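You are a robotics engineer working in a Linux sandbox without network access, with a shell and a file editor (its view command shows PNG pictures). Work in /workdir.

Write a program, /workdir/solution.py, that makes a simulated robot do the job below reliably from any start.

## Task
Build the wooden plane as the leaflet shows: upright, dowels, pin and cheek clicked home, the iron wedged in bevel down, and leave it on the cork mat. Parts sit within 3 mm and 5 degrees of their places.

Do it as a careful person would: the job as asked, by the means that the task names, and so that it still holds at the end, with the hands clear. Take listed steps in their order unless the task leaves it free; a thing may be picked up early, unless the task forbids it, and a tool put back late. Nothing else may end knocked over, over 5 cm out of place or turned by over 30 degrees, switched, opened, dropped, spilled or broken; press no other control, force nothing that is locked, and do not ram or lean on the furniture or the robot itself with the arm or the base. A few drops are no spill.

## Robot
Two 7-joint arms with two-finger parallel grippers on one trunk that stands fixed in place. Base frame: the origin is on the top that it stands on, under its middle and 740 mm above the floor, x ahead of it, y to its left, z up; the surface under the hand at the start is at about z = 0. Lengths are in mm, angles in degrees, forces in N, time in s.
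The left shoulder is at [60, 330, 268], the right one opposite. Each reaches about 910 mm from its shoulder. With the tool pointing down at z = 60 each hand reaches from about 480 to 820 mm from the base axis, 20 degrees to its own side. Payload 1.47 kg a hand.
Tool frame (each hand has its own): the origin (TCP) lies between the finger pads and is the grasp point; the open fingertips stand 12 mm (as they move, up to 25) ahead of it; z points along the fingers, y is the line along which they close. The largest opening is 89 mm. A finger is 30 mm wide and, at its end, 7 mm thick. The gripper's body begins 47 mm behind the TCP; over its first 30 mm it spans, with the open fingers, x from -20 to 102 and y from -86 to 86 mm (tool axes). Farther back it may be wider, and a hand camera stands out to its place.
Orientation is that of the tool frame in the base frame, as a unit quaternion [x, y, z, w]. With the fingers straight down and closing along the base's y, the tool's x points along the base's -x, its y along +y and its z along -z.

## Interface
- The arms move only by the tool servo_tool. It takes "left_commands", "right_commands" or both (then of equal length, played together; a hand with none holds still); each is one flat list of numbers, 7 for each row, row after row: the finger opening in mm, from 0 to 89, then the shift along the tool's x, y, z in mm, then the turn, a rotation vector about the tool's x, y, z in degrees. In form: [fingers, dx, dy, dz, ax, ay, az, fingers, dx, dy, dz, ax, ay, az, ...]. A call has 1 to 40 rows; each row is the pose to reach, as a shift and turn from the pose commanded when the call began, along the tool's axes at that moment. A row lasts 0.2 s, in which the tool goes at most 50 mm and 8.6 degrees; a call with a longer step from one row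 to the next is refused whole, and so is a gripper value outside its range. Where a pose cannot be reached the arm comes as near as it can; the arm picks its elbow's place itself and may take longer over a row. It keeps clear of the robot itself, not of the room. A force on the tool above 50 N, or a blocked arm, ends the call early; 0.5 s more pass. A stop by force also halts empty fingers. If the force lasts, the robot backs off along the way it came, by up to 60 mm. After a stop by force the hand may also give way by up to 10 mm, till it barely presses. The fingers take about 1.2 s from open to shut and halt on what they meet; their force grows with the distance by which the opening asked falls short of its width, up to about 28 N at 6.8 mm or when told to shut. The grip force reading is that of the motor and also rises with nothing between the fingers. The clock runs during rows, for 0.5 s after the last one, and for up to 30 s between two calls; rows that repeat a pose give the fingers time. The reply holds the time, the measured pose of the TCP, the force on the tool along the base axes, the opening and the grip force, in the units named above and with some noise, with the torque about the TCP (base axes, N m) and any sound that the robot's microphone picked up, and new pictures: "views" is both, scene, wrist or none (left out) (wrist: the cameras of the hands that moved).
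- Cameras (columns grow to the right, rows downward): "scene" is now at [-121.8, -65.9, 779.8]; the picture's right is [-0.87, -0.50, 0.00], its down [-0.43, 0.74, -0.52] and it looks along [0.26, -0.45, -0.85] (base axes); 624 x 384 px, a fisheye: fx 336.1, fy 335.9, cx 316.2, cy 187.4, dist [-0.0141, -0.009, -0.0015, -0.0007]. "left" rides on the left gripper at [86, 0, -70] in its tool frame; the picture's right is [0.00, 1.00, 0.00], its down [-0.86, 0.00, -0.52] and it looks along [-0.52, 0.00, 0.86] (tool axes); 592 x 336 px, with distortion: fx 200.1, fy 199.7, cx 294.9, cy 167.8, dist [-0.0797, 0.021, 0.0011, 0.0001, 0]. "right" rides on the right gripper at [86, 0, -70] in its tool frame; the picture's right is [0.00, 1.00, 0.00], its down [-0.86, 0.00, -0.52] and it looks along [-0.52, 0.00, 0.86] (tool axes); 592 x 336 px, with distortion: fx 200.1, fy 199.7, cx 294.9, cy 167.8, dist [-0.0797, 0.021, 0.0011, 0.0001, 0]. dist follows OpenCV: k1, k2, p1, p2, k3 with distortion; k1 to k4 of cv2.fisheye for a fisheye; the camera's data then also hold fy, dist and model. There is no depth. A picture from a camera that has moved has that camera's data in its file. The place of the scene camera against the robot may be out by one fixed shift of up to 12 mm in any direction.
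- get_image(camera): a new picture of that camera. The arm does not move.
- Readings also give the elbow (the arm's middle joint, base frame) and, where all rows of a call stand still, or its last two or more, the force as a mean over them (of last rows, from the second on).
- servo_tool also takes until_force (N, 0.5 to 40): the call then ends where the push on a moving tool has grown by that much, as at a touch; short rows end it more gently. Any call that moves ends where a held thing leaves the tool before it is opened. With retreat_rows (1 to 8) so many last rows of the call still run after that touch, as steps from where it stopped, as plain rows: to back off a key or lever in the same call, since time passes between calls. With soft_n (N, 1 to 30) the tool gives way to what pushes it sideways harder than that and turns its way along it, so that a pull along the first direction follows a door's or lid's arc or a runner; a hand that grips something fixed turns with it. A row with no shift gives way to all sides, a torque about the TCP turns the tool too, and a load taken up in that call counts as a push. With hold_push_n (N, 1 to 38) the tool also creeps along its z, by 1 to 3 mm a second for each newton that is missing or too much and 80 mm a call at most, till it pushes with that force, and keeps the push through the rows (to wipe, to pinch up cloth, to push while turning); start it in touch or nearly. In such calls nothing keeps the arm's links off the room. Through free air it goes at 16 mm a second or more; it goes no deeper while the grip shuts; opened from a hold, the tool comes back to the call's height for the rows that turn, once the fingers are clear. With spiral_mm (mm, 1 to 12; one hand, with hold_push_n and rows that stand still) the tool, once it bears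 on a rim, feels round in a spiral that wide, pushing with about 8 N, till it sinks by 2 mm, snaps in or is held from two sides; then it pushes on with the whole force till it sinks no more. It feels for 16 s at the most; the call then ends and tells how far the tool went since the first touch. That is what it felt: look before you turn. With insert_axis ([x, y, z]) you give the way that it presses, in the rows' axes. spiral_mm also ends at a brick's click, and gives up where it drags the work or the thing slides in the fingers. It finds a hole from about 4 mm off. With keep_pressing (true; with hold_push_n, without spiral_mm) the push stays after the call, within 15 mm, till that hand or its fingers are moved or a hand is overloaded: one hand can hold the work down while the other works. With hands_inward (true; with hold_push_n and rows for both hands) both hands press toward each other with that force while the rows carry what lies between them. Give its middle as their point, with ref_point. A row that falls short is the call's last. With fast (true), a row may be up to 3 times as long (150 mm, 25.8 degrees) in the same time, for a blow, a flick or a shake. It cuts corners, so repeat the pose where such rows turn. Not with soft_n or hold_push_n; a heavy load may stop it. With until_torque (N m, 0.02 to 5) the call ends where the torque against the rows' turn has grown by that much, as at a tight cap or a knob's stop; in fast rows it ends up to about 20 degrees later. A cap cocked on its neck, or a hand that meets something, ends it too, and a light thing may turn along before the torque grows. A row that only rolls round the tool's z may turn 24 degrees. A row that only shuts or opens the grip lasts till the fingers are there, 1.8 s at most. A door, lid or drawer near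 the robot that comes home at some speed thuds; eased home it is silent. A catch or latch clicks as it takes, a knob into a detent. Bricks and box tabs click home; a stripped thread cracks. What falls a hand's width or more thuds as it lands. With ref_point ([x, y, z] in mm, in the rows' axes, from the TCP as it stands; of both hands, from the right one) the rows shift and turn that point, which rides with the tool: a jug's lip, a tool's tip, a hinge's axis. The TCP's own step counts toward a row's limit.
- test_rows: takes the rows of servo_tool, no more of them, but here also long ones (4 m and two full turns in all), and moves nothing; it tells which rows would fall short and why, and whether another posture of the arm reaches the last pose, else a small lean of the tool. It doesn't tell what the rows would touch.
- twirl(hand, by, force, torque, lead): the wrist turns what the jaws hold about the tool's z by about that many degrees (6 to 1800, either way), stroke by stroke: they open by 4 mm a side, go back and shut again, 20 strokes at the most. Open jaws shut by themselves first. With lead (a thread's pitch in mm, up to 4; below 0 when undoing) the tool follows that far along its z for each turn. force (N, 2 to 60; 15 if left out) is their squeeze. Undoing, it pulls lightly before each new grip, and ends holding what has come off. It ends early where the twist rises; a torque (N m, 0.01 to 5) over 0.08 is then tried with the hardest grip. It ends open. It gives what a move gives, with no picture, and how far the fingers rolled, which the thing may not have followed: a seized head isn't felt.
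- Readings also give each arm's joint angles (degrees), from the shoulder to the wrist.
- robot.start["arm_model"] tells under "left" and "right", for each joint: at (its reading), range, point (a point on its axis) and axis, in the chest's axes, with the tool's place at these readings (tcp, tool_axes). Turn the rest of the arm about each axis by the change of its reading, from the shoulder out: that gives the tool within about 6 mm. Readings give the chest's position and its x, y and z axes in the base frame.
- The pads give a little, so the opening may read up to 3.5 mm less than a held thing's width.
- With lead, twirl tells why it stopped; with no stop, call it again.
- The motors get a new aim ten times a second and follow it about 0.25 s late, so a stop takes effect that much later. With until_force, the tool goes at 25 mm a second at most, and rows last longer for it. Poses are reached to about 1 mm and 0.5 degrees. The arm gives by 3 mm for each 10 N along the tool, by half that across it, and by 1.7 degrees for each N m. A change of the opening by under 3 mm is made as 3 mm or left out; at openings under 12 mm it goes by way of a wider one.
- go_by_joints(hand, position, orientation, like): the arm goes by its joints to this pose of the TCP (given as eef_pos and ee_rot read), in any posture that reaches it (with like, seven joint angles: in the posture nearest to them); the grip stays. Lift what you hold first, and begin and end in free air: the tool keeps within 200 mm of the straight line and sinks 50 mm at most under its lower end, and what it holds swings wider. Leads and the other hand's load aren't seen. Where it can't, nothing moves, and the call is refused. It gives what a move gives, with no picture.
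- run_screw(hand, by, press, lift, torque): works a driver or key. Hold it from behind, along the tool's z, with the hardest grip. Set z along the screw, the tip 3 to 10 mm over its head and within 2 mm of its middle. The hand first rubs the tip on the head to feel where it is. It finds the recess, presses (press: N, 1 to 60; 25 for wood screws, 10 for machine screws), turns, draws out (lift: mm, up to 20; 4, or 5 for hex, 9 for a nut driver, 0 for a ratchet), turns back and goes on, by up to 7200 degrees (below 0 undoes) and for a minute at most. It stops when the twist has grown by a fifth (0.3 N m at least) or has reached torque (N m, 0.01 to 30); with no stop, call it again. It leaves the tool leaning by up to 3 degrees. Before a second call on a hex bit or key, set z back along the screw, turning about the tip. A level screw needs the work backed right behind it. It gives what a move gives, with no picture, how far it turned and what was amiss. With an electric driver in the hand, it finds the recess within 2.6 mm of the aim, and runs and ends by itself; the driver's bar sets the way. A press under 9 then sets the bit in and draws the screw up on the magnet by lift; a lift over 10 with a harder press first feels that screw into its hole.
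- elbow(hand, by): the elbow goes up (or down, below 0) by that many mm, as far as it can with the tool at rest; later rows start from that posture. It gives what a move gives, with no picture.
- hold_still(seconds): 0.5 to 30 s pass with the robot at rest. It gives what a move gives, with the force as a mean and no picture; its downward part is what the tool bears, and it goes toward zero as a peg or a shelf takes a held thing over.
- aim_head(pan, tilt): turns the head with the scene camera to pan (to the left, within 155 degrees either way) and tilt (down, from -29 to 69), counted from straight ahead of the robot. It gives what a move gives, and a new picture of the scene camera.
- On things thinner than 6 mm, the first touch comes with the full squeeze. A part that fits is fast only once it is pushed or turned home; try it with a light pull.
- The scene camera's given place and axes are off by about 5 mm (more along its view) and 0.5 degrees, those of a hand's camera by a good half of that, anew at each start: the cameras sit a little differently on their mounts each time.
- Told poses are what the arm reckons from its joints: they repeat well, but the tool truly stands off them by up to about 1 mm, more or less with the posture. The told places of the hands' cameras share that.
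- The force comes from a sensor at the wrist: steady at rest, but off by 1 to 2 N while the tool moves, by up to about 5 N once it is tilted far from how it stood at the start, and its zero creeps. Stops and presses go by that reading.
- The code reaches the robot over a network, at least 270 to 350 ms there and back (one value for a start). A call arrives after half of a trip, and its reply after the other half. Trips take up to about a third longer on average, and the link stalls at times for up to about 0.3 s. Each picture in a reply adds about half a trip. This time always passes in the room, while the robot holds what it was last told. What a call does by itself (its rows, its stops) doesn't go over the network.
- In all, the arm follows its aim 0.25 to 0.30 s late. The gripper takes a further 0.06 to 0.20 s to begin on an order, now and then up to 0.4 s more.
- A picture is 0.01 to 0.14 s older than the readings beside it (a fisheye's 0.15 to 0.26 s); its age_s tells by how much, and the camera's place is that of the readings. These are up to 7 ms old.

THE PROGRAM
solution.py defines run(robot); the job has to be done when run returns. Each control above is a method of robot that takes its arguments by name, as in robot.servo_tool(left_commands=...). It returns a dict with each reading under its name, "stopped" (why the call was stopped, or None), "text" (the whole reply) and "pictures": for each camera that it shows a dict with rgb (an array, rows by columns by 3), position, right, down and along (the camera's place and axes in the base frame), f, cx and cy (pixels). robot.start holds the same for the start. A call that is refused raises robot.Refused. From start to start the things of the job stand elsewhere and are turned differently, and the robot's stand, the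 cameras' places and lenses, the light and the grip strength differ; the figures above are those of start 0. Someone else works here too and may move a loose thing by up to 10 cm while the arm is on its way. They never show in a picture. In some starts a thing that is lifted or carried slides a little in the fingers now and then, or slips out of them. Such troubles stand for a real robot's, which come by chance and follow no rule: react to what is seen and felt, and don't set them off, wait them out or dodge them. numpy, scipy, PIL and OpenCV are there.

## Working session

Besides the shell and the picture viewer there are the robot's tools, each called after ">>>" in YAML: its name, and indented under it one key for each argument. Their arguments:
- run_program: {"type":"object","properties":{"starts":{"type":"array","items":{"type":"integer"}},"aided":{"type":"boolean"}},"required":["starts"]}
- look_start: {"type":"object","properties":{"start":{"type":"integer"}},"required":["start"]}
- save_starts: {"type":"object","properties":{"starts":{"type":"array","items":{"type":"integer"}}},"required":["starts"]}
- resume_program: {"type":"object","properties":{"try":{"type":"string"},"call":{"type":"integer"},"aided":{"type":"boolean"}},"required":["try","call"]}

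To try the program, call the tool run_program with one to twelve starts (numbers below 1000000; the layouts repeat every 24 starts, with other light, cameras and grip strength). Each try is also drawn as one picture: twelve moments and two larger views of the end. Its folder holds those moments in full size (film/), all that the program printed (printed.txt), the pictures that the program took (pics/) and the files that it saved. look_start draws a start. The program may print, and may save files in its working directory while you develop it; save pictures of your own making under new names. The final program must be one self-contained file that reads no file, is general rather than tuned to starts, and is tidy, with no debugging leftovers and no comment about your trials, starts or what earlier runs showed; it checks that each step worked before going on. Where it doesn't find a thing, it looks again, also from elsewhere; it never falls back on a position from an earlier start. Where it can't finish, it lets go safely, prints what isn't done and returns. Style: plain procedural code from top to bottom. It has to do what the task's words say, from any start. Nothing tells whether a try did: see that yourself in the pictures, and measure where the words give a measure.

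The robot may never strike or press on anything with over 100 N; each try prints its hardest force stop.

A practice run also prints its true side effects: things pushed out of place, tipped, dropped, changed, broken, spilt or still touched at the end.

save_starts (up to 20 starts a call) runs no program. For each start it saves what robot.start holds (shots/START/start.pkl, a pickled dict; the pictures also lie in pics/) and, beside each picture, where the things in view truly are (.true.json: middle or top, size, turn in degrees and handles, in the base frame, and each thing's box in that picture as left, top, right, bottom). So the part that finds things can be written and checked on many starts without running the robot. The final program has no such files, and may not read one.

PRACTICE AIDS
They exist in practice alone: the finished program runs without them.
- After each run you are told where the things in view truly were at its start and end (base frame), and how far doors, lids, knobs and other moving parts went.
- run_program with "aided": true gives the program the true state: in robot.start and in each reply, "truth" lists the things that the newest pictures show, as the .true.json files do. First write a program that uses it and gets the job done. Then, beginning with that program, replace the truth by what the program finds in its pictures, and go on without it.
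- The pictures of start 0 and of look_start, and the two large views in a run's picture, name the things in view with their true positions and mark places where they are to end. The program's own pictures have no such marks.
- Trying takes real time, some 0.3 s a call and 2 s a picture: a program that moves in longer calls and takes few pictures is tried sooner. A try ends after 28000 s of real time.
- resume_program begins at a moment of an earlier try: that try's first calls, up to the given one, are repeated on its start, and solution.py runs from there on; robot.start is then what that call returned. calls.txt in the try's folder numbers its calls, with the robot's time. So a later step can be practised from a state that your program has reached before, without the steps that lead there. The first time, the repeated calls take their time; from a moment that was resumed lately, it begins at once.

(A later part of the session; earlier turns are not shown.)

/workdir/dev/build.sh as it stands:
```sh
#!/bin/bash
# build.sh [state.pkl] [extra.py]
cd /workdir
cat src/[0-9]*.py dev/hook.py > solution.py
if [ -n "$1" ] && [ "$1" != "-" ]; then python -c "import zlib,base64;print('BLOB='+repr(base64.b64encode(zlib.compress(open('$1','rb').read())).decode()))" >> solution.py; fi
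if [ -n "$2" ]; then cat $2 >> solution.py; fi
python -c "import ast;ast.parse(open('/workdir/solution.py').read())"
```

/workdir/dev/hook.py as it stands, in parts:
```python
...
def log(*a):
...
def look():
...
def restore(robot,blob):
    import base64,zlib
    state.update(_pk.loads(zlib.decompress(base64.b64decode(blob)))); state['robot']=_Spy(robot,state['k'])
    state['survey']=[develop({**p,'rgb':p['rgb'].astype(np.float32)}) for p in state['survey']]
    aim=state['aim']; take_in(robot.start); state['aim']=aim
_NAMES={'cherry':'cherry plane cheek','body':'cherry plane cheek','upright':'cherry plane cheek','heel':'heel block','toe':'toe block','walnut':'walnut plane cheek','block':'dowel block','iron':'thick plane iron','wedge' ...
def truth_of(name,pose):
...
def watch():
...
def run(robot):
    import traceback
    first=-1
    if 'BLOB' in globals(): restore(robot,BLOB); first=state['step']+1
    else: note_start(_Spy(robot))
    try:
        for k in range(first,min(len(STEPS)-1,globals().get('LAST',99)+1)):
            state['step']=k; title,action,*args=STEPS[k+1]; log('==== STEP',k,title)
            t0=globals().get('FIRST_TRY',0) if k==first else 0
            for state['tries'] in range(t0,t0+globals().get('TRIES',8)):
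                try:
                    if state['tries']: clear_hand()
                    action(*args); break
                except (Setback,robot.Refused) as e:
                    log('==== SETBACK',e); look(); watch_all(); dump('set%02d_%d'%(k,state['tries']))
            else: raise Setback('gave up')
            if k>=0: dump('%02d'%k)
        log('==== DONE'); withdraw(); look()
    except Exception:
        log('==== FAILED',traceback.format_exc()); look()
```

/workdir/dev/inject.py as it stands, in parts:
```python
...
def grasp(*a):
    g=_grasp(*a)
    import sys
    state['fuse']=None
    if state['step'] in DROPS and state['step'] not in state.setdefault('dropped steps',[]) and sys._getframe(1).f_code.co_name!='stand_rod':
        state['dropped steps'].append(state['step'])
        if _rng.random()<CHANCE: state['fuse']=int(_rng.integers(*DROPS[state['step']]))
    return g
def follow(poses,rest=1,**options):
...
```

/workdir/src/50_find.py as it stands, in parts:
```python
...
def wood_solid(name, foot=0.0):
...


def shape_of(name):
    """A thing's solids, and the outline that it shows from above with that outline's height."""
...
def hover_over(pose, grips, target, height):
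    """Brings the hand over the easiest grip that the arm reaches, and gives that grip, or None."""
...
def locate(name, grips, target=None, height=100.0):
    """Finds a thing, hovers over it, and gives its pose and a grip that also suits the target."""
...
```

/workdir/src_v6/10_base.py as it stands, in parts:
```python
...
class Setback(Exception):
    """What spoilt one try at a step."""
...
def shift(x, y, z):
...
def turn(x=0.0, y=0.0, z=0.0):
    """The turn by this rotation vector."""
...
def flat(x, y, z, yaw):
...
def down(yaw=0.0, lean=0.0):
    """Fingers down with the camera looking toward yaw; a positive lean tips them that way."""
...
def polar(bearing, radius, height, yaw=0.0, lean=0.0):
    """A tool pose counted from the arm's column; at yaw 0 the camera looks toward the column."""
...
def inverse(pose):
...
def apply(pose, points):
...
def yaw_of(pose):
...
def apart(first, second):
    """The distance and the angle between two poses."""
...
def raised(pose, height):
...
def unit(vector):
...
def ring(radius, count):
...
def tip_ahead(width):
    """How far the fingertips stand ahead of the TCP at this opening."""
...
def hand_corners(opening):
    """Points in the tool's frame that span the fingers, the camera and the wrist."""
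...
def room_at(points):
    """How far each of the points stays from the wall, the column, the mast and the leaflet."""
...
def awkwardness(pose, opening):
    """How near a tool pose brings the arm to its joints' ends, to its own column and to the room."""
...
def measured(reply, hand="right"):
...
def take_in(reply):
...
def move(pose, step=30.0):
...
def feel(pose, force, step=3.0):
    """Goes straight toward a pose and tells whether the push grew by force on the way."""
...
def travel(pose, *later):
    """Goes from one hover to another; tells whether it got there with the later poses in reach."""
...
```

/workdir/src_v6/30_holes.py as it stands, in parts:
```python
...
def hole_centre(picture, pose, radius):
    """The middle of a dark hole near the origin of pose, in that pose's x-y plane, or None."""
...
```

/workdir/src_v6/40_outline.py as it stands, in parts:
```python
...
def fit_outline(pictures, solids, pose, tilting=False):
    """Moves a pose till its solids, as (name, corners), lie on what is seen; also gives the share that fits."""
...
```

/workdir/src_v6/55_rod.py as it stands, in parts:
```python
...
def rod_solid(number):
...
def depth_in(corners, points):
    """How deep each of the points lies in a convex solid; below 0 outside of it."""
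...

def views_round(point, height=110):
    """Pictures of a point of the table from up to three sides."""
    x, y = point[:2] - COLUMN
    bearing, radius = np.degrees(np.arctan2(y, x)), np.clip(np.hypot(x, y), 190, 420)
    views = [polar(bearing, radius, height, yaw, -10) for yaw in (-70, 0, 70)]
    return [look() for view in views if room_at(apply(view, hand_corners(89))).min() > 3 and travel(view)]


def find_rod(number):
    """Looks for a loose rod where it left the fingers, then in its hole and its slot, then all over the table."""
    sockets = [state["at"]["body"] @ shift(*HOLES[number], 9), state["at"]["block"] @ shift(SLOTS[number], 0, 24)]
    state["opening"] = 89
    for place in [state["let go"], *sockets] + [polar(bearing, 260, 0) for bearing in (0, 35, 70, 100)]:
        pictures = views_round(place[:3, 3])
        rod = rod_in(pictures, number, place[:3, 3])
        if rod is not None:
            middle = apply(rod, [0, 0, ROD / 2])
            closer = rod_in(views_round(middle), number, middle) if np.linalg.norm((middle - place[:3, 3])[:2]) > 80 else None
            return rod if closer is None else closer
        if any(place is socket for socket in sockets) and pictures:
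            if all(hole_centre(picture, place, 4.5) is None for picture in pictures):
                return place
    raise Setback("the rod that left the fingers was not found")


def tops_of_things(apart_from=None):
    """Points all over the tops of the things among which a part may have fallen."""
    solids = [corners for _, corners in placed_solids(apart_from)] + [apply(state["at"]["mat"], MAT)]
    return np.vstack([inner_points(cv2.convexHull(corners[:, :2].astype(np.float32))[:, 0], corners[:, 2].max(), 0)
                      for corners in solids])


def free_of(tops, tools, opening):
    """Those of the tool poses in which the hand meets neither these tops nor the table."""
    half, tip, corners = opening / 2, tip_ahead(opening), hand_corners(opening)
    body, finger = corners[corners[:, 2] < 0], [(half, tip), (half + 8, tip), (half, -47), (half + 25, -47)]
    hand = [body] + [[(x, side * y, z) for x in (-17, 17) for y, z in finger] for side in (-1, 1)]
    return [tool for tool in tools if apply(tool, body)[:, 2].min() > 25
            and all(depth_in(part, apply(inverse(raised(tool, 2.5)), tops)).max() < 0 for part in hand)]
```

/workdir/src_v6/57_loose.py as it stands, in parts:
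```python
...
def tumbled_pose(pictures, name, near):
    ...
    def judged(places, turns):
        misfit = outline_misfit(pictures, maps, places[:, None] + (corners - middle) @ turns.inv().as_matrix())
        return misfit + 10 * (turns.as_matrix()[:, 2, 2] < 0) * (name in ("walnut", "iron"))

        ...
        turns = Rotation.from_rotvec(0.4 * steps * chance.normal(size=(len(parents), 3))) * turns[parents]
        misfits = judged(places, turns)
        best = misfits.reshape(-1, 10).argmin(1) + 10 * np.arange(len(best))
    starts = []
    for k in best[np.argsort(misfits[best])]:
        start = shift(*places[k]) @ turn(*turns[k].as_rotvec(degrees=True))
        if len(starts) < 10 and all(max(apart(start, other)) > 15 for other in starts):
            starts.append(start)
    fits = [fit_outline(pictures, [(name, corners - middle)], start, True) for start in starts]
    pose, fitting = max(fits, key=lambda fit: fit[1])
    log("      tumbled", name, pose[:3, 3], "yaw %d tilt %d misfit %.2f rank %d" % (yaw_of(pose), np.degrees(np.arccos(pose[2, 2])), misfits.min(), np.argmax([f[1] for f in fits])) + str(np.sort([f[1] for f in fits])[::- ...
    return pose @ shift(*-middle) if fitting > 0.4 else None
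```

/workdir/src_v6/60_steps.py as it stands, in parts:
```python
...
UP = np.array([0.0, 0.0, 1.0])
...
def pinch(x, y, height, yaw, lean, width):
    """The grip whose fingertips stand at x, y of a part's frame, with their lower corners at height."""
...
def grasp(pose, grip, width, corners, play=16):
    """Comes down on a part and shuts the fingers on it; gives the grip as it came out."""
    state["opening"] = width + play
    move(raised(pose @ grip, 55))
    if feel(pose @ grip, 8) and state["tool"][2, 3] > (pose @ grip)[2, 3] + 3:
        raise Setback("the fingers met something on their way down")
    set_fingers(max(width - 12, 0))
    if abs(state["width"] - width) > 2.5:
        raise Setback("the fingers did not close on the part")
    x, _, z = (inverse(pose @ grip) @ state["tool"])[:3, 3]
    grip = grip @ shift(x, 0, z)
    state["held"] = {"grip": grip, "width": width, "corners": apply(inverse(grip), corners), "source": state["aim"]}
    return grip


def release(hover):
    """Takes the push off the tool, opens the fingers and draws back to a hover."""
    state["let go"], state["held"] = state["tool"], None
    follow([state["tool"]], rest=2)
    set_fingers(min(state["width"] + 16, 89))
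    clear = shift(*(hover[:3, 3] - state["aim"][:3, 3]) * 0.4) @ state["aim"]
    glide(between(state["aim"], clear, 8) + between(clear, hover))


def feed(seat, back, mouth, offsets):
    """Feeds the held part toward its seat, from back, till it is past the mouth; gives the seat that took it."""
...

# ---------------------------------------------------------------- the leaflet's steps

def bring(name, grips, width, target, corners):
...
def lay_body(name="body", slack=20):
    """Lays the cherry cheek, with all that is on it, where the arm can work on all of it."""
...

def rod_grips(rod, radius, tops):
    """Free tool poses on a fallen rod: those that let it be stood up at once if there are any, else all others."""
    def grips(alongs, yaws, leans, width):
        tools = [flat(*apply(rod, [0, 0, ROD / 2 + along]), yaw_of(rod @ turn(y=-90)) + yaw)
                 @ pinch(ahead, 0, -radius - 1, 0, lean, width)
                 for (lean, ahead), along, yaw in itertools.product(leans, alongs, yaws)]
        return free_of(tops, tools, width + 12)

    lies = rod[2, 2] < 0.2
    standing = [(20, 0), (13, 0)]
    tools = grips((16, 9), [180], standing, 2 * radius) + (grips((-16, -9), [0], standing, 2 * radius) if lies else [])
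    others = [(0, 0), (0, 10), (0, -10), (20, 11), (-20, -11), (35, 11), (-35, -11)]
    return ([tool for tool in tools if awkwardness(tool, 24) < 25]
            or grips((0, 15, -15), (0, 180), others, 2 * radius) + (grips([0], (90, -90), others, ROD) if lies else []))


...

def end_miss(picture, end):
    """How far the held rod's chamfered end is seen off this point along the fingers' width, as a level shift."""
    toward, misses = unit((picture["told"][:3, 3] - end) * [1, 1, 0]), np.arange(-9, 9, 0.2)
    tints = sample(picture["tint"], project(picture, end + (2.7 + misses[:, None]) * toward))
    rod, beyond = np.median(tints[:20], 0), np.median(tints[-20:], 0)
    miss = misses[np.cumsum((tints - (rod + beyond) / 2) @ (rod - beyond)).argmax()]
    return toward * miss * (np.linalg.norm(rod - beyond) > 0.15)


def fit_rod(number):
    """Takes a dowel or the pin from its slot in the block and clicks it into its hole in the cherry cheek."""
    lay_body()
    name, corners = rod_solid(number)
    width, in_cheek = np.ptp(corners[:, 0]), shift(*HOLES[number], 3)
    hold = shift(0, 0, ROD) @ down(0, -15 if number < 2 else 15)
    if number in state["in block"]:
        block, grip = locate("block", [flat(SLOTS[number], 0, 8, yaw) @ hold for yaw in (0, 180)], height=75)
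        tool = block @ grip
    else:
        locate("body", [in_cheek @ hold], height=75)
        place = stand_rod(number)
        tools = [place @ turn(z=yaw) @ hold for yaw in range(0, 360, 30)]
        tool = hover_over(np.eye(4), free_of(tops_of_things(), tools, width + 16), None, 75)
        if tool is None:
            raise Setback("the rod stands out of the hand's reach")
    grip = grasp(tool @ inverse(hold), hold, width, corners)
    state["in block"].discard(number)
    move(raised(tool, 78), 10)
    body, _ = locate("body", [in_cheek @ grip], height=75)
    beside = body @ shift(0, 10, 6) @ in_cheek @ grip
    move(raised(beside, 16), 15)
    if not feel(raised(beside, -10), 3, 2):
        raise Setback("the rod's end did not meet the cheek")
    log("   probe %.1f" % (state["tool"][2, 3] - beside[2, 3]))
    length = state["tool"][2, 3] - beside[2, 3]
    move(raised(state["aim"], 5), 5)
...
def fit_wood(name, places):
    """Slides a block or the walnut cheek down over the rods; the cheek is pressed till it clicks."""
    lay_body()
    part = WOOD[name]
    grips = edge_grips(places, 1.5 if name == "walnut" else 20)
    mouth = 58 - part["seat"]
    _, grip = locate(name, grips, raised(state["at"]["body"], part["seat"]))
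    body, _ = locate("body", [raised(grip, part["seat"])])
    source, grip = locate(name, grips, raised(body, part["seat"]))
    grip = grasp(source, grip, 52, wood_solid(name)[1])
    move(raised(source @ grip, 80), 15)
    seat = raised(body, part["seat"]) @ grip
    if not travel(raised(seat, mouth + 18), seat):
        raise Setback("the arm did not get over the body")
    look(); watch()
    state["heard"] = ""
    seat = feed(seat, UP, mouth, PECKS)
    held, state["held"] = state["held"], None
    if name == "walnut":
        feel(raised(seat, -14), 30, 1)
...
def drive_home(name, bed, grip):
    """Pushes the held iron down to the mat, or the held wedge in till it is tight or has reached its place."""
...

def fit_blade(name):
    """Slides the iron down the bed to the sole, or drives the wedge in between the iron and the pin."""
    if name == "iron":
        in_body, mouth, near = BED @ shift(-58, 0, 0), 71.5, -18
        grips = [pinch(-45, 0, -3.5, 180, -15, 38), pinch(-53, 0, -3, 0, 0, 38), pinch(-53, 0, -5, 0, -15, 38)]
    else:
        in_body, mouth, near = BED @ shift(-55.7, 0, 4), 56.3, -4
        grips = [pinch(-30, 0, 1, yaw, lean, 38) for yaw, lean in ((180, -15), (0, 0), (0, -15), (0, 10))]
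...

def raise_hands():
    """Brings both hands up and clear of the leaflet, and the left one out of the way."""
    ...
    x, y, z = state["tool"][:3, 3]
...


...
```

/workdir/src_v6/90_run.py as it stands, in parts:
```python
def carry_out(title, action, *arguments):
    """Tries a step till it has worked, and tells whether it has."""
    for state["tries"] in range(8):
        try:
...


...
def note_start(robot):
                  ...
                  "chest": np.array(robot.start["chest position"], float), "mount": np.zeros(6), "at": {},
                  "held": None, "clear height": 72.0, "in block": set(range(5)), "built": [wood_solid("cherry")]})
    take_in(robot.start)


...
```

```bash
cd /workdir; python - <<'E'
def sub(f,a,b,n=1):
    s=open(f).read(); assert s.count(a)>=1,(f,a); open(f,'w').write(s.replace(a,b) if n==0 else s.replace(a,b,n))
def cut(f,a,b,new):
    s=open(f).read(); i=s.index(a); j=s.index(b,i) if b else len(s); open(f,'w').write(s[:i]+new+s[j:])

cut('src/55_rod.py','def find_rod(number):','def tops_of_things','''def seek(finder, which, middle, places, height):
    """Looks round each place in turn, then all over the table, till the finder gives a loose part's pose."""
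    state["opening"] = 89
    for place in places + [polar(bearing, 260, 0) for bearing in (0, 35, -35, 70, -70, 100)]:
        pose = finder(views_round(place[:3, 3], height), which, place[:3, 3])
        if pose is not None:
            point = apply(pose, middle)
            far = np.linalg.norm((point - place[:3, 3])[:2]) > 80
            closer = finder(views_round(point, height), which, point) if far else None
            return pose if closer is None else closer
    return None


''')
sub('src/55_rod.py','def views_round(point, height=110):','def views_round(point, height):')
cut('src/55_rod.py','def free_of(',None,'''def free_of(tops, tools, opening, floor=25):
    """Those of the tool poses in which the hand meets neither these tops nor the table; its body stays above floor."""
    half, tip, corners = opening / 2, tip_ahead(opening), hand_corners(opening)
    body, finger = corners[corners[:, 2] < 0], [(half, tip), (half + 8, tip), (half, -47), (half + 25, -47)]
    hand = [body] + [[(x, side * y, z) for x in (-17, 17) for y, z in finger] for side in (-1, 1)]
    hand += [state["held"]["corners"]] if state["held"] else []
    return [tool for tool in tools if apply(tool, body)[:, 2].min() > floor and apply(tool, corners)[:, 2].min() > -3
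            and all(depth_in(part, apply(inverse(raised(tool, 2.5)), tops)).max() < 0 for part in hand)]
''')

cut('src/57_loose.py','    fits = [fit_outline(',None,'''    solids = [(name, corners)]
    pose, fitting = max((fit_outline(pictures, solids, start @ shift(*-middle), True) for start in starts), key=lambda fit: fit[1])
    log("      tumbled", name, apply(pose, middle), "yaw %d tilt %d share %.2f" % (yaw_of(pose), np.degrees(np.arccos(min(pose[2, 2], 1))), fitting), truth_of(name, pose))
    if pose[2, 2] > 0.95:
        feet = (0, MAT_TOP, MAT_TOP + WOOD[name]["seat"] if name in WOOD else REST_TOP)
        levels = [flat(*apply(pose, middle)[:2], foot, yaw_of(pose)) @ shift(*-middle[:2], 0) for foot in feet]
        level = max((fit_outline(pictures, solids, start) for start in levels), key=lambda fit: fit[1])
        log("      level", level[0][:3, 3], "%.2f" % level[1])
        pose, fitting = level if level[1] > fitting - 0.06 else (pose, fitting)
    return pose if fitting > 0.55 and room_at(apply(pose, [middle]))[0] > 8 else None
''')
sub('src/57_loose.py','(name in ("walnut", "iron"))','(name not in ("heel", "toe"))')

F='src/60_steps.py'
sub(F,'''    state["opening"] = width + play
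    move(raised(pose @ grip, 55))
''','''    state["opening"], across = width + play, (pose @ grip)[:3, 1]
    move(shift(*55 * unit(UP - across * across[2])) @ pose @ grip)
''')
sub(F,'''    state["let go"], state["held"] = state["tool"], None
    follow([state["tool"]], rest=2)''','''    if state["width"] > state["opening"] + 3:
        state["let go"] = state["tool"]
    state["held"] = None
    follow([state["tool"]], rest=2)''')
cut(F,'def rod_grips(','def end_miss(','')
sub(F,'''misses = unit((picture["told"][:3, 3] - end) * [1, 1, 0]), np.arange(-9, 9, 0.2)''','''misses = unit((picture["told"][:3, 3] - end) * [1, 1, 0]), np.arange(-11, 14, 0.2)''')
cut(F,'def fit_rod(number):','    move(raised(tool, 78), 10)','''def reach_rod(number, hold):
    """Hovers over a rod that stands in its slot, or that has been stood up after a fall; gives the tool pose on it."""
    radius = rod_solid(number)[1][:, 0].max()
    if state["tries"] == 0 or state["tries"] % 2:
        block, grip = locate("block", [flat(SLOTS[number], 0, 8, yaw) @ hold for yaw in (0, 180)], height=75)
        if state["tries"] == 0 or hole_centre(look(), block @ shift(SLOTS[number], 0, 24), radius + 0.5) is None:
            return block @ grip
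    locate("body", [shift(*HOLES[number], 3) @ hold], height=75)
    place = stand_rod(number)
    tools = [place @ turn(z=yaw) @ hold for yaw in range(0, 360, 30)]
    tool = hover_over(np.eye(4), untried(free_of(tops_of_things(), tools, 2 * radius + 16)), None, 75)
    if tool is None:
        raise Setback("the rod stands out of the hand's reach")
    state["tried"].append(tool)
    return tool


def fit_rod(number):
    """Takes a dowel or the pin from its slot in the block and clicks it into its hole in the cherry cheek."""
    lay_body()
    state["in block"].discard(number)
    name, corners = rod_solid(number)
    in_cheek, hold = shift(*HOLES[number], 3), shift(0, 0, ROD) @ down(0, -15 if number < 2 else 15)
    tool = reach_rod(number, hold)
    grip = grasp(tool @ inverse(hold), hold, np.ptp(corners[:, 0]), corners)
''')
sub(F,'''    lay_body()
    part = WOOD[name]
''','''    part = WOOD[name]
    if name in state["sites"]:
        body, _ = locate("body", [shift(0, 26, 60) @ down(180, -15)], height=90)
        if retrieve(name, raised(body, part["seat"])):
            state["built"].append(wood_solid(name, part["seat"]))
            return
    lay_body()
''')
sub(F,'''    grip = grasp(source, grip, 52, wood_solid(name)[1])
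''','''    grip = grasp(source, grip, 52, wood_solid(name)[1])
    state["sites"].setdefault(name, source)
''')
cut(F,'def fit_blade(name):','def raise_hands','''def on_bed(name, bed):
    """The pose of a blade whose thick end is seen on the bed, or None."""
    picture, (thick_end, thin_end) = look(), (BLADES[name][side * BLADES[name][:, 0] > 0] for side in (-1, 1))
    butt = [(name, np.vstack([thick_end, 0.65 * thick_end + 0.35 * thin_end]))]
    seen, fitting = max((fit_outline([picture], butt, bed @ shift(x, 0, 0)) for x in (0, -10, -20, -30)), key=lambda fit: fit[1])
    log("   CHECK", name, (inverse(bed) @ seen)[:3, 3], "%.2f" % fitting); watch()
    return seen if fitting > 0.5 and abs((inverse(bed) @ seen)[1, 3]) < 5 and apart(bed, seen)[1] < 8 else None


def feed_blade(name, grips, bed):
    """Takes a blade from its rest and feeds it down the bed into the throat; gives the bed as felt, and the grip."""
    mouth, near = (71.5, -18) if name == "iron" else (56.3, -4)
    source, grip = locate(name, grips, bed, 80)
    if name == "iron" and source[2, 3] < REST_TOP - 1:
        grip = raised(grip, 4)
    grip = grasp(source, grip, 38, BLADES[name])
    state["sites"].setdefault(name, source)
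    move(raised(source @ grip, 10), 4)
    move(raised(source @ grip, 105), 15)
    back, across = -bed[:3, 0], bed[:3, 1]
    seat = bed @ shift(0, 0, 1.8) @ grip
    if not travel(raised(shift(*back * (mouth + 8)) @ seat, 45), seat):
        raise Setback("the arm did not get over the body")
    move(shift(*back * (mouth + 8)) @ seat, 10)
    look(); watch()
    place = feed(seat, back, mouth - 3, [across * side for side in (0, 1.2, -1.2, 2.4, -2.4)])
    bed = shift(*(place[:3, 3] - seat[:3, 3])) @ bed
    state["held"], state["clear height"] = None, 102.0
    feel(bed @ shift(near, 0, 1.2) @ grip, 8, 2)
    return bed, grip


def fit_blade(name):
    """Slides the iron down the bed to the sole, or drives the wedge in between the iron and the pin."""
    if name == "iron":
        in_body = BED @ shift(-58, 0, 0)
        grips = [pinch(-45, 0, -3.5, 180, -15, 38), pinch(-53, 0, -3, 0, 0, 38), pinch(-53, 0, -5, 0, -15, 38)]
    else:
        in_body = BED @ shift(-55.7, 0, 4)
        grips = [pinch(-30, 0, 1, yaw, lean, 38) for yaw, lean in ((180, -15), (0, 0), (0, -15), (0, 10))]
    bed, seen = locate("upright", [shift(-20, 0, 42) @ down(180, -35)], height=90)[0] @ in_body, None
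    if name in state["sites"]:
        grip = hover_over(bed, grips, None, 80)
        seen = None if grip is None else on_bed(name, bed)
        if seen is None:
            retrieve(name, bed)
    for _ in range(3):
        if seen is None:
            bed, grip = feed_blade(name, grips, bed)
        else:
            grip = grasp(seen, grip, 38, BLADES[name])
            state["held"], state["clear height"] = None, 102.0
        drive_home(name, bed, grip)
        release(raised(state["tool"] @ shift(0, 0, -30), 40))
        seen = on_bed(name, bed)
        if seen is None:
            raise Setback("it is not seen in the body")
        if (inverse(bed) @ seen)[0, 3] > -4:
            state["at"][name] = seen
            return
    raise Setback("it does not go home")


''')
sub(F,'''# ---------------------------------------------------------------- the leaflet's steps
''','''# ---------------------------------------------------------------- picking up what has fallen

# The middle of a part's grips, other places for them along its x, and the fingertips' heights over that middle.
HOLDS = {"heel": ((-50, 26, 20), (0, -10), (3, 10)), "toe": ((62, 26, 20), (0,), (3, 10)),
         "walnut": ((0, 26, 4.5), (0, 25, -25, 50, -50), (-7, -3.5)), "iron": ((0, 0, 2), (0, -25, 25, -45), (-5, -1.5)),
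         "wedge": ((-15, 0, 7), (0, -15), (-6, -2))}


def untried(tools):
    return [tool for tool in tools if all(max(apart(tool, other)) > 10 for other in state["tried"])]


def pick_up(pose, choices, corners, target=None):
    """Lifts a loose part by the first of the choices, as (width, tool poses), that the arm reaches; gives the grip."""
    for width, tools in choices:
        state["opening"] = width + 14
        grip = hover_over(pose, [inverse(pose) @ tool for tool in untried(tools)], target, 85)
        if grip is not None:
            state["tried"].append(pose @ grip)
            grip = grasp(pose, grip, width, corners, 14)
            move(raised(pose @ grip, 85), 10)
            return grip
    return None


def set_down(choices, back, up):
    """Sets the held part down with the first of the choices of tool poses that the arm reaches, and draws back."""
    for tools in choices:
        tool = hover_over(np.eye(4), tools, None, 75)
        if tool is not None:
            move(raised(tool, 20), 10)
            feel(raised(tool, -6), 3, 2)
            release(raised(state["tool"] @ shift(0, 0, -back), up))
            move(raised(state["aim"], 66 - up))
            return
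    raise Setback("there is no room to set the fallen part down")


def rod_grips(rod, radius, tops):
    """Choices of free tool poses on a fallen rod; the first ones let it be stood up at once."""
    def grips(alongs, yaws, leans, width):
        tools = [flat(*apply(rod, [0, 0, ROD / 2 + along]), yaw_of(rod @ turn(y=-90)) + yaw)
                 @ pinch(ahead, 0, -radius - 1, 0, lean, width)
                 for (lean, ahead), along, yaw in itertools.product(leans, alongs, yaws)]
        return free_of(tops, tools, width + 14)

    lies, standing = rod[2, 2] < 0.2, [(20, 0), (13, 0)]
    tools = grips((16, 9), [180], standing, 2 * radius) + (grips((-16, -9), [0], standing, 2 * radius) if lies else [])
    others = [(0, 0), (0, 10), (0, -10), (20, 11), (-20, -11), (35, 11), (-35, -11)]
    return [(2 * radius, [tool for tool in tools if awkwardness(tool, 24) < 25]),
            (2 * radius, grips((0, 15, -15), (0, 180), others, 2 * radius)),
            (ROD, grips([0], (90, -90), others, ROD) if lies else [])]


def stand_rod(number):
    """Finds a rod that has left the fingers, stands it on the cherry cheek if it has fallen, and gives its place."""
    corners = rod_solid(number)[1]
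    radius, body, tops = corners[:, 0].max(), state["at"]["body"], tops_of_things()
    stands = [body @ flat(x, 38, 9, yaw) for x in (-48, 34) for yaw in range(0, 360, 20)]
    beds = [body @ flat(14, y, 9 + radius, yaw) @ turn(y=90) @ shift(0, 0, -ROD / 2) for y in (34, 42) for yaw in (0, 180)]
    sockets = [body @ shift(*HOLES[number], 0), state["at"]["block"] @ shift(SLOTS[number], 0, 0)]
    for _ in range(4):
        rod = seek(rod_in, number, [0, 0, ROD / 2], [state["let go"], *sockets], 110)
        if rod is None:
            raise Setback("the rod that left the fingers was not found")
        if rod[2, 2] > 0.95:
            return shift(*apply(rod, [0, 0, ROD / 2])[:2], 6)
        grip = pick_up(rod, rod_grips(rod, radius, tops), corners)
        if grip is None:
            raise Setback("there is no room for the fingers at the fallen rod")
        if rod[2, 2] < 0.2 and grip[2, 0] < 0:
            grip = turn(x=180) @ shift(0, 0, -ROD) @ grip
        set_down((free_of(tops, [place @ grip for place in places], state["width"] + 16) for places in (stands, beds)), 30, 65)
    raise Setback("the fallen rod does not stay on its end")


def frame_across(point, across):
    """The frame at a point whose y is this direction, with its z as near to up as that allows."""
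    frame, up = shift(*point), unit(UP - across * across[2])
    frame[:3, :3] = np.array([np.cross(across, up), across, up]).T
    return frame


def part_grips(name, pose, tops):
    """Choices of free tool poses across a fallen part's y or z, whichever lies more level first."""
    (x, y, z), alongs, heights = HOLDS[name]
    corners, choices = shape_of(name)[0][0][1], []
    for axis in sorted((1, 2), key=lambda axis: abs(pose[2, axis]) - 0.1 * axis):
        width, tools = 15 if (name, axis) == ("wedge", 2) else np.ptp(corners[:, axis]), []
        for along, lean, yaw in itertools.product(alongs if abs(pose[2, axis]) < 0.75 else (), (0, -18, 18, -35, 35), (0, 180)):
            frame = frame_across(apply(pose, [x + along, y, z]), pose[:3, axis])
            tools += free_of(tops, [frame @ pinch(0, 0, height, yaw, lean, width) for height in heights], width + 14, 15)[:1]
        choices.append((width, tools))
    return choices


def tipped_tools(name, pose, grip, tops):
    """Tool poses that set a part down near its first place, tipped so far that it falls a quarter turn toward face up."""
    middle, site = HOLDS[name][0], state["sites"][name]
    axis = 1 if abs(grip[1, 1]) > 0.7 else 2
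    tipped = turn(x=56) @ inverse(frame_across(apply(pose, middle), pose[:3, axis])) @ pose
    height = -apply(tipped, shape_of(name)[0][0][1])[:, 2].min()
    spots = apply(site, middle)[:2] + np.vstack([(0, 0), ring(35, 6)])
    tools = [flat(*spot, height, yaw) @ tipped @ grip for spot in spots for yaw in range(0, 360, 30)]
    return free_of(tops, tools, state["width"] + 16, 5)


def retrieve(name, seat):
    """Lays a part that has left the fingers back in its first place, face up; tells if it is on its seat instead."""
    site, middle, tops = state["sites"][name], shift(*HOLDS[name][0]), tops_of_things(name)
    for _ in range(4):
        pose = seek(tumbled_pose, name, middle[:3, 3], [state["let go"], site @ middle, seat @ middle], 190)
        if pose is None or all(np.less(apart(pose @ middle, seat @ middle), (6, 8))):
            return pose is not None
        level = pose[2, 2] > 0.999
        if level:
            state["at"][name] = pose
            if all(np.less(apart(pose @ middle, site @ middle), 25)):
                return False
        face_up = pose[2, 2] > abs(pose[2, 1])
        grip = pick_up(pose, part_grips(name, pose, tops), shape_of(name)[0][0][1], site if face_up else None)
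        if grip is None and level:
            return False
        if grip is None:
            raise Setback("there is no room for the fingers at the fallen part")
        if pose[2, 2] > 0 and abs(grip[1, 1]) > 0.7:
            set_down([[site @ grip]], 0, 65)
            state["at"][name] = site
            return False
        set_down([tipped_tools(name, pose, grip, tops)], 55, 0)
    raise Setback("the fallen part does not turn face up")


# ---------------------------------------------------------------- the leaflet's steps
''')
sub('src/90_run.py','''"held": None, "clear''','''"sites": {}, "held": None, "clear''')
sub('src/90_run.py','''    for state["tries"] in range(8):''','''    state["tried"] = []
    for state["tries"] in range(8):''')
sub('dev/hook.py',"state['step']=k; title","state['step']=k; state['tried']=[]; title")
sub('dev/hook.py',"    aim=state['aim']; take_in","    state.setdefault('sites',{})\n    aim=state['aim']; take_in")
sub('dev/inject.py',"!='stand_rod'","!='pick_up'")
E
grep -n "let go" src/*.py; dev/build.sh
```

```text
src/10_base.py:302:            state["let go"], state["held"] = state["tool"], None
src/60_steps.py:38:        state["let go"] = state["tool"]
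src/60_steps.py:153:        rod = seek(rod_in, number, [0, 0, ROD / 2], [state["let go"], *sockets], 110)
src/60_steps.py:202:        pose = seek(tumbled_pose, name, middle[:3, 3], [state["let go"], site @ middle, seat @ middle], 190)
```

```bash
cd /workdir; python - <<'E'
def sub(f,a,b,n=1):
    s=open(f).read(); assert s.count(a)>=1,(f,a); open(f,'w').write(s.replace(a,b) if n==0 else s.replace(a,b,n))
F='src/60_steps.py'
sub(F,'''    for width, tools in choices:
        state["opening"] = width + 14
        grip = hover_over(pose, [inverse(pose) @ tool for tool in untried(tools)], target, 85)''','''    height = state["clear height"] + 13
    for width, tools in choices:
        state["opening"] = width + 14
        grip = hover_over(pose, [inverse(pose) @ tool for tool in untried(tools)], target, height)''')
sub(F,"            move(raised(pose @ grip, 85), 10)\n            return grip","            move(raised(pose @ grip, height), 10)\n            return grip")
sub(F,'''        tool = hover_over(np.eye(4), tools, None, 75)
        if tool is not None:
            move(raised(tool, 20), 10)''','''        tool = hover_over(np.eye(4), tools, None, state["clear height"] + 5)
        if tool is not None:
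            move(raised(tool, 20), 10)''')
sub(F,'''        seen = None if grip is None else on_bed(name, bed)
        if seen is None:
            retrieve(name, bed)
''','''        if grip is None:
            raise Setback("the arm did not get over the body")
        seen = on_bed(name, bed)
        if seen is None and retrieve(name, bed):
            seen = bed
''')
sub('src/90_run.py','''    take_in(robot.start)
''','''    state["let go"] = measured(take_in(robot.start))
''')
E
(cat dev/inject.py; echo "DROPS={7:(7,28),8:(7,32),9:(7,32),13:(8,30),14:(8,30)}; CHANCE=0.95; TRIES=4") > /tmp/x.py; dev/build.sh - /tmp/x.py
```

```text
(no output)
```

>>> run_program:
  starts: [0,1,2,3,4,5]
  aided: true

```text
start 0: the program ran to its end; ended at 916 s after 469 calls; force stops 0; side effects: none; picture: runs/051_start0/film.png
truly, at the start (base frame, mm): cork mat top [165.0, -330.0, 4.0], turned -90.0 degrees; cherry plane cheek middle [193.0, -329.0, 9.0], turned -100.0 degrees; heel block middle [172.0, -112.0, 20.0], turned -115.0 degrees; toe block middle [80.0, -119.0, 20.0], turned -89.0 degrees; thick plane iron middle [243.0, -558.0, 18.0], turned -104.0 degrees; plane wedge middle [175.0, -542.0, 21.0], turned -104.0 degrees; plane dowel middle [280.0, -42.0, 36.0], turned -89.0 degrees; plane dowel middle [280.0, -76.0, 36.0], turned -89.0 degrees; plane dowel middle [281.0, -144.0, 36.0], turned -89.0 degrees; plane dowel middle [281.0, -178.0, 36.0], turned -89.0 degrees; brass cross pin middle [280.0, -110.0, 36.0], turned -89.0 degrees; walnut plane cheek middle [22.0, -527.0, 5.0], turned -72.0 degrees; dowel block middle [280.0, -110.0, 12.0], turned -89.0 degrees; ribbed rest middle [209.0, -550.0, 8.0], turned -104.0 degrees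; raised panel middle [225.0, 108.0, 9.0], turned -90.0 degrees; wooden plane leaflet middle [440.0, -332.0, 133.0], turned -97.0 degrees
truly, at the end (base frame, mm): cork mat top [165.0, -330.0, 4.0], turned -90.0 degrees; cherry plane cheek middle [277.0, -336.0, 30.0], turned -90.0 degrees; heel block middle [253.0, -298.0, 30.0], turned -91.0 degrees; toe block middle [252.0, -397.0, 30.0], turned -91.0 degrees; thick plane iron middle [253.0, -316.0, 47.0], turned -91.0 degrees; plane wedge middle [253.0, -323.0, 50.0], turned -90.0 degrees; plane dowel middle [252.0, -264.0, 28.0], turned -91.0 degrees; plane dowel middle [251.0, -310.0, 20.0], turned -91.0 degrees; plane dowel middle [251.0, -390.0, 18.0], turned -90.0 degrees; plane dowel middle [250.0, -412.0, 34.0], turned -90.0 degrees; brass cross pin middle [251.0, -343.0, 39.0], turned -90.0 degrees; walnut plane cheek middle [228.0, -336.0, 30.0], turned -90.0 degrees; wooden plane leaflet middle [440.0, -332.0, 133.0], turned -97.0 degrees; dowel block middle [281.0, -110.0, 12.0], turned -89.0 degrees; ribbed rest middle [208.0, -550.0, 8.0], turned -104.0 degrees; panelled door leaflet middle [479.0, 420.0, 133.0], turned -90.0 degrees

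start 1: the program ran to its end; ended at 1022 s after 528 calls; force stops 0; side effects: none; picture: runs/051_start1/film.png
truly, at the start (base frame, mm): cork mat top [165.0, -330.0, 4.0], turned -90.0 degrees; cherry plane cheek middle [222.0, -339.0, 9.0], turned -90.0 degrees; heel block middle [200.0, -125.0, 20.0], turned -85.0 degrees; toe block middle [5.0, -156.0, 20.0], turned -73.0 degrees; thick plane iron middle [313.0, -581.0, 18.0], turned -104.0 degrees; plane wedge middle [245.0, -564.0, 21.0], turned -104.0 degrees; plane dowel middle [273.0, -31.0, 36.0], turned -86.0 degrees; plane dowel middle [276.0, -65.0, 36.0], turned -86.0 degrees; plane dowel middle [281.0, -133.0, 36.0], turned -86.0 degrees; plane dowel middle [283.0, -167.0, 36.0], turned -86.0 degrees; brass cross pin middle [278.0, -99.0, 36.0], turned -86.0 degrees; walnut plane cheek middle [113.0, -615.0, 5.0], turned -87.0 degrees; wooden plane leaflet middle [455.0, -259.0, 133.0], turned -100.0 degrees; dowel block middle [278.0, -99.0, 12.0], turned -86.0 degrees; ribbed rest middle [279.0, -573.0, 8.0], turned -104.0 degrees; raised panel middle [225.0, 108.0, 9.0], turned -90.0 degrees
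truly, at the end (base frame, mm): cork mat top [165.0, -330.0, 4.0], turned -90.0 degrees; cherry plane cheek middle [264.0, -331.0, 9.0], turned -90.0 degrees; heel block middle [263.0, -293.0, 33.0], turned -90.0 degrees; toe block middle [265.0, -392.0, 33.0], turned -89.0 degrees; thick plane iron middle [313.0, -581.0, 18.0], turned -104.0 degrees; plane wedge middle [245.0, -564.0, 21.0], turned -104.0 degrees; plane dowel middle [261.0, -259.0, 35.0], turned -91.0 degrees; plane dowel middle [254.0, -305.0, 35.0], turned -89.0 degrees; plane dowel middle [252.0, -385.0, 35.0], turned -90.0 degrees; plane dowel middle [269.0, -407.0, 35.0], turned -90.0 degrees; brass cross pin middle [273.0, -338.0, 35.0], turned -90.0 degrees; walnut plane cheek middle [264.0, -331.0, 59.0], turned -90.0 degrees; wooden plane leaflet middle [455.0, -259.0, 133.0], turned -100.0 degrees; dowel block middle [280.0, -99.0, 12.0], turned -86.0 degrees; ribbed rest middle [279.0, -573.0, 8.0], turned -104.0 degrees; raised panel middle [225.0, 108.0, 9.0], turned -90.0 degrees

start 2: the program ran to its end; ended at 675 s after 309 calls; force stops 0; side effects: none; picture: runs/051_start2/film.png
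truly, at the start (base frame, mm): cork mat top [165.0, -330.0, 4.0], turned -90.0 degrees; cherry plane cheek middle [210.0, -329.0, 9.0], turned -94.0 degrees; heel block middle [191.0, -115.0, 20.0], turned -82.0 degrees; toe block middle [53.0, -147.0, 20.0], turned -92.0 degrees; thick plane iron middle [255.0, -586.0, 18.0], turned -90.0 degrees; plane wedge middle [185.0, -586.0, 21.0], turned -90.0 degrees; plane dowel middle [288.0, -26.0, 36.0], turned -97.0 degrees; plane dowel middle [284.0, -59.0, 36.0], turned -97.0 degrees; plane dowel middle [275.0, -127.0, 36.0], turned -97.0 degrees; plane dowel middle [270.0, -160.0, 36.0], turned -97.0 degrees; brass cross pin middle [279.0, -93.0, 36.0], turned -97.0 degrees; walnut plane cheek middle [73.0, -600.0, 5.0], turned -80.0 degrees; ribbed rest middle [220.0, -586.0, 8.0], turned -90.0 degrees; dowel block middle [279.0, -93.0, 12.0], turned -97.0 degrees; wooden plane leaflet middle [508.0, -321.0, 133.0], turned -94.0 degrees; raised panel middle [225.0, 108.0, 9.0], turned -90.0 degrees
truly, at the end (base frame, mm): cork mat top [165.0, -330.0, 4.0], turned -90.0 degrees; cherry plane cheek middle [262.0, -332.0, 9.0], turned -89.0 degrees; heel block middle [262.0, -295.0, 33.0], turned -89.0 degrees; toe block middle [135.0, -251.0, 30.0], turned 170.0 degrees; thick plane iron middle [255.0, -586.0, 18.0], turned -90.0 degrees; plane wedge middle [185.0, -586.0, 21.0], turned -90.0 degrees; plane dowel middle [259.0, -260.0, 35.0], turned -89.0 degrees; plane dowel middle [252.0, -306.0, 35.0], turned -89.0 degrees; plane dowel middle [251.0, -386.0, 35.0], turned -89.0 degrees; plane dowel middle [267.0, -408.0, 35.0], turned 91.0 degrees; brass cross pin middle [271.0, -339.0, 35.0], turned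 -89.0 degrees; walnut plane cheek middle [73.0, -600.0, 5.0], turned -80.0 degrees; dowel block middle [280.0, -93.0, 12.0], turned -97.0 degrees; turned door knob middle [65.0, 86.0, 32.0], turned -90.0 degrees; raised panel middle [225.0, 108.0, 9.0], turned -90.0 degrees; wooden plane leaflet middle [508.0, -321.0, 133.0], turned -94.0 degrees

start 3: the program ran to its end; ended at 742 s after 342 calls; force stops 0; side effects: wp toe is still touched; picture: runs/051_start3/film.png
truly, at the start (base frame, mm): cork mat top [165.0, -330.0, 4.0], turned -90.0 degrees; cherry plane cheek middle [184.0, -338.0, 9.0], turned -82.0 degrees; heel block middle [149.0, -89.0, 20.0], turned -97.0 degrees; toe block middle [37.0, -136.0, 20.0], turned -85.0 degrees; thick plane iron middle [263.0, -568.0, 18.0], turned -116.0 degrees; plane wedge middle [200.0, -537.0, 21.0], turned -116.0 degrees; plane dowel middle [330.0, -11.0, 36.0], turned -104.0 degrees; plane dowel middle [322.0, -44.0, 36.0], turned -104.0 degrees; plane dowel middle [305.0, -110.0, 36.0], turned -104.0 degrees; plane dowel middle [297.0, -143.0, 36.0], turned -104.0 degrees; brass cross pin middle [313.0, -77.0, 36.0], turned -104.0 degrees; walnut plane cheek middle [62.0, -617.0, 5.0], turned -71.0 degrees; dowel block middle [313.0, -77.0, 12.0], turned -104.0 degrees; ribbed rest middle [232.0, -552.0, 8.0], turned -116.0 degrees; raised panel middle [225.0, 108.0, 9.0], turned -90.0 degrees; raised panel middle [225.0, 200.0, 9.0], turned -90.0 degrees
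truly, at the end (base frame, mm): cork mat top [165.0, -330.0, 4.0], turned -90.0 degrees; cherry plane cheek middle [265.0, -327.0, 9.0], turned -90.0 degrees; heel block middle [265.0, -290.0, 33.0], turned -90.0 degrees; toe block middle [265.0, -388.0, 83.0], turned -90.0 degrees; thick plane iron middle [263.0, -568.0, 18.0], turned -116.0 degrees; plane wedge middle [200.0, -537.0, 21.0], turned -116.0 degrees; plane dowel middle [263.0, -255.0, 35.0], turned -90.0 degrees; plane dowel middle [255.0, -301.0, 35.0], turned -67.0 degrees; walnut plane cheek middle [62.0, -617.0, 5.0], turned -71.0 degrees; ribbed rest middle [232.0, -552.0, 8.0], turned -116.0 degrees; wooden plane leaflet middle [499.0, -374.0, 133.0], turned -94.0 degrees; dowel block middle [316.0, -78.0, 12.0], turned -102.0 degrees; panelled door leaflet middle [479.0, 420.0, 133.0], turned -90.0 degrees; raised panel middle [225.0, 200.0, 9.0], turned -90.0 degrees; raised panel middle [225.0, 108.0, 9.0], turned -90.0 degrees

start 4: the program ran to its end; ended at 1508 s after 726 calls; force stops 0; side effects: none; picture: runs/051_start4/film.png
truly, at the start (base frame, mm): cork mat top [165.0, -330.0, 4.0], turned -90.0 degrees; cherry plane cheek middle [223.0, -336.0, 9.0], turned -91.0 degrees; heel block middle [142.0, -94.0, 20.0], turned -83.0 degrees; toe block middle [56.0, -136.0, 20.0], turned -64.0 degrees; thick plane iron middle [246.0, -566.0, 18.0], turned -72.0 degrees; plane dowel middle [329.0, -144.0, 36.0], turned -67.0 degrees; plane dowel middle [342.0, -175.0, 36.0], turned -67.0 degrees; brass cross pin middle [316.0, -112.0, 36.0], turned -67.0 degrees; walnut plane cheek middle [0.0, -573.0, 5.0], turned -94.0 degrees; wooden plane leaflet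 middle [454.0, -451.0, 133.0], turned -77.0 degrees; dowel block middle [316.0, -112.0, 12.0], turned -67.0 degrees; ribbed rest middle [213.0, -577.0, 8.0], turned -72.0 degrees; raised panel middle [225.0, 108.0, 9.0], turned -90.0 degrees
truly, at the end (base frame, mm): cork mat top [165.0, -330.0, 4.0], turned -90.0 degrees; cherry plane cheek middle [276.0, -336.0, 30.0], turned -90.0 degrees; heel block middle [252.0, -298.0, 30.0], turned -90.0 degrees; toe block middle [251.0, -397.0, 30.0], turned -90.0 degrees; thick plane iron middle [251.0, -316.0, 46.0], turned -90.0 degrees; plane wedge middle [252.0, -322.0, 51.0], turned -90.0 degrees; plane dowel middle [250.0, -390.0, 18.0], turned -90.0 degrees; plane dowel middle [250.0, -412.0, 34.0], turned -90.0 degrees; brass cross pin middle [250.0, -343.0, 39.0], turned -90.0 degrees; walnut plane cheek middle [227.0, -336.0, 30.0], turned -90.0 degrees; wooden plane leaflet middle [458.0, -452.0, 133.0], turned -77.0 degrees; dowel block middle [314.0, -112.0, 12.0], turned -67.0 degrees; ribbed rest middle [213.0, -577.0, 8.0], turned -72.0 degrees; panelled door leaflet middle [479.0, 420.0, 133.0], turned -90.0 degrees; raised panel middle [225.0, 200.0, 9.0], turned -90.0 degrees; raised panel middle [225.0, 108.0, 9.0], turned -90.0 degrees

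start 5: the program ran to its end; ended at 1052 s after 520 calls; force stops 0; side effects: none; picture: runs/051_start5/film.png
truly, at the start (base frame, mm): cork mat top [165.0, -330.0, 4.0], turned -90.0 degrees; cherry plane cheek middle [186.0, -332.0, 9.0], turned -89.0 degrees; heel block middle [151.0, -114.0, 20.0], turned -91.0 degrees; toe block middle [45.0, -136.0, 20.0], turned -76.0 degrees; thick plane iron middle [239.0, -528.0, 18.0], turned -76.0 degrees; plane wedge middle [171.0, -545.0, 21.0], turned -76.0 degrees; plane dowel middle [220.0, 19.0, 36.0], turned -83.0 degrees; plane dowel middle [224.0, -14.0, 36.0], turned -83.0 degrees; plane dowel middle [232.0, -82.0, 36.0], turned -83.0 degrees; plane dowel middle [236.0, -116.0, 36.0], turned -83.0 degrees; brass cross pin middle [228.0, -48.0, 36.0], turned -83.0 degrees; walnut plane cheek middle [35.0, -552.0, 5.0], turned -66.0 degrees; ribbed rest middle [205.0, -537.0, 8.0], turned -76.0 degrees; dowel block middle [228.0, -48.0, 12.0], turned -83.0 degrees; raised panel middle [225.0, 108.0, 9.0], turned -90.0 degrees; raised panel middle [225.0, 200.0, 9.0], turned -90.0 degrees
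truly, at the end (base frame, mm): cork mat top [165.0, -330.0, 4.0], turned -90.0 degrees; cherry plane cheek middle [263.0, -331.0, 9.0], turned -90.0 degrees; heel block middle [263.0, -294.0, 33.0], turned -90.0 degrees; toe block middle [263.0, -393.0, 33.0], turned -91.0 degrees; thick plane iron middle [239.0, -528.0, 18.0], turned -76.0 degrees; plane wedge middle [171.0, -545.0, 21.0], turned -76.0 degrees; plane dowel middle [261.0, -259.0, 35.0], turned -91.0 degrees; plane dowel middle [253.0, -305.0, 35.0], turned -91.0 degrees; plane dowel middle [250.0, -385.0, 35.0], turned -91.0 degrees; plane dowel middle [266.0, -407.0, 35.0], turned -90.0 degrees; brass cross pin middle [272.0, -338.0, 35.0], turned -91.0 degrees; walnut plane cheek middle [263.0, -331.0, 58.0], turned -91.0 degrees; wooden plane leaflet middle [469.0, -404.0, 133.0], turned -102.0 degrees; ribbed rest middle [205.0, -537.0, 8.0], turned -76.0 degrees; dowel block middle [226.0, -49.0, 12.0], turned -83.0 degrees; panelled door leaflet middle [479.0, 420.0, 133.0], turned -90.0 degrees
```

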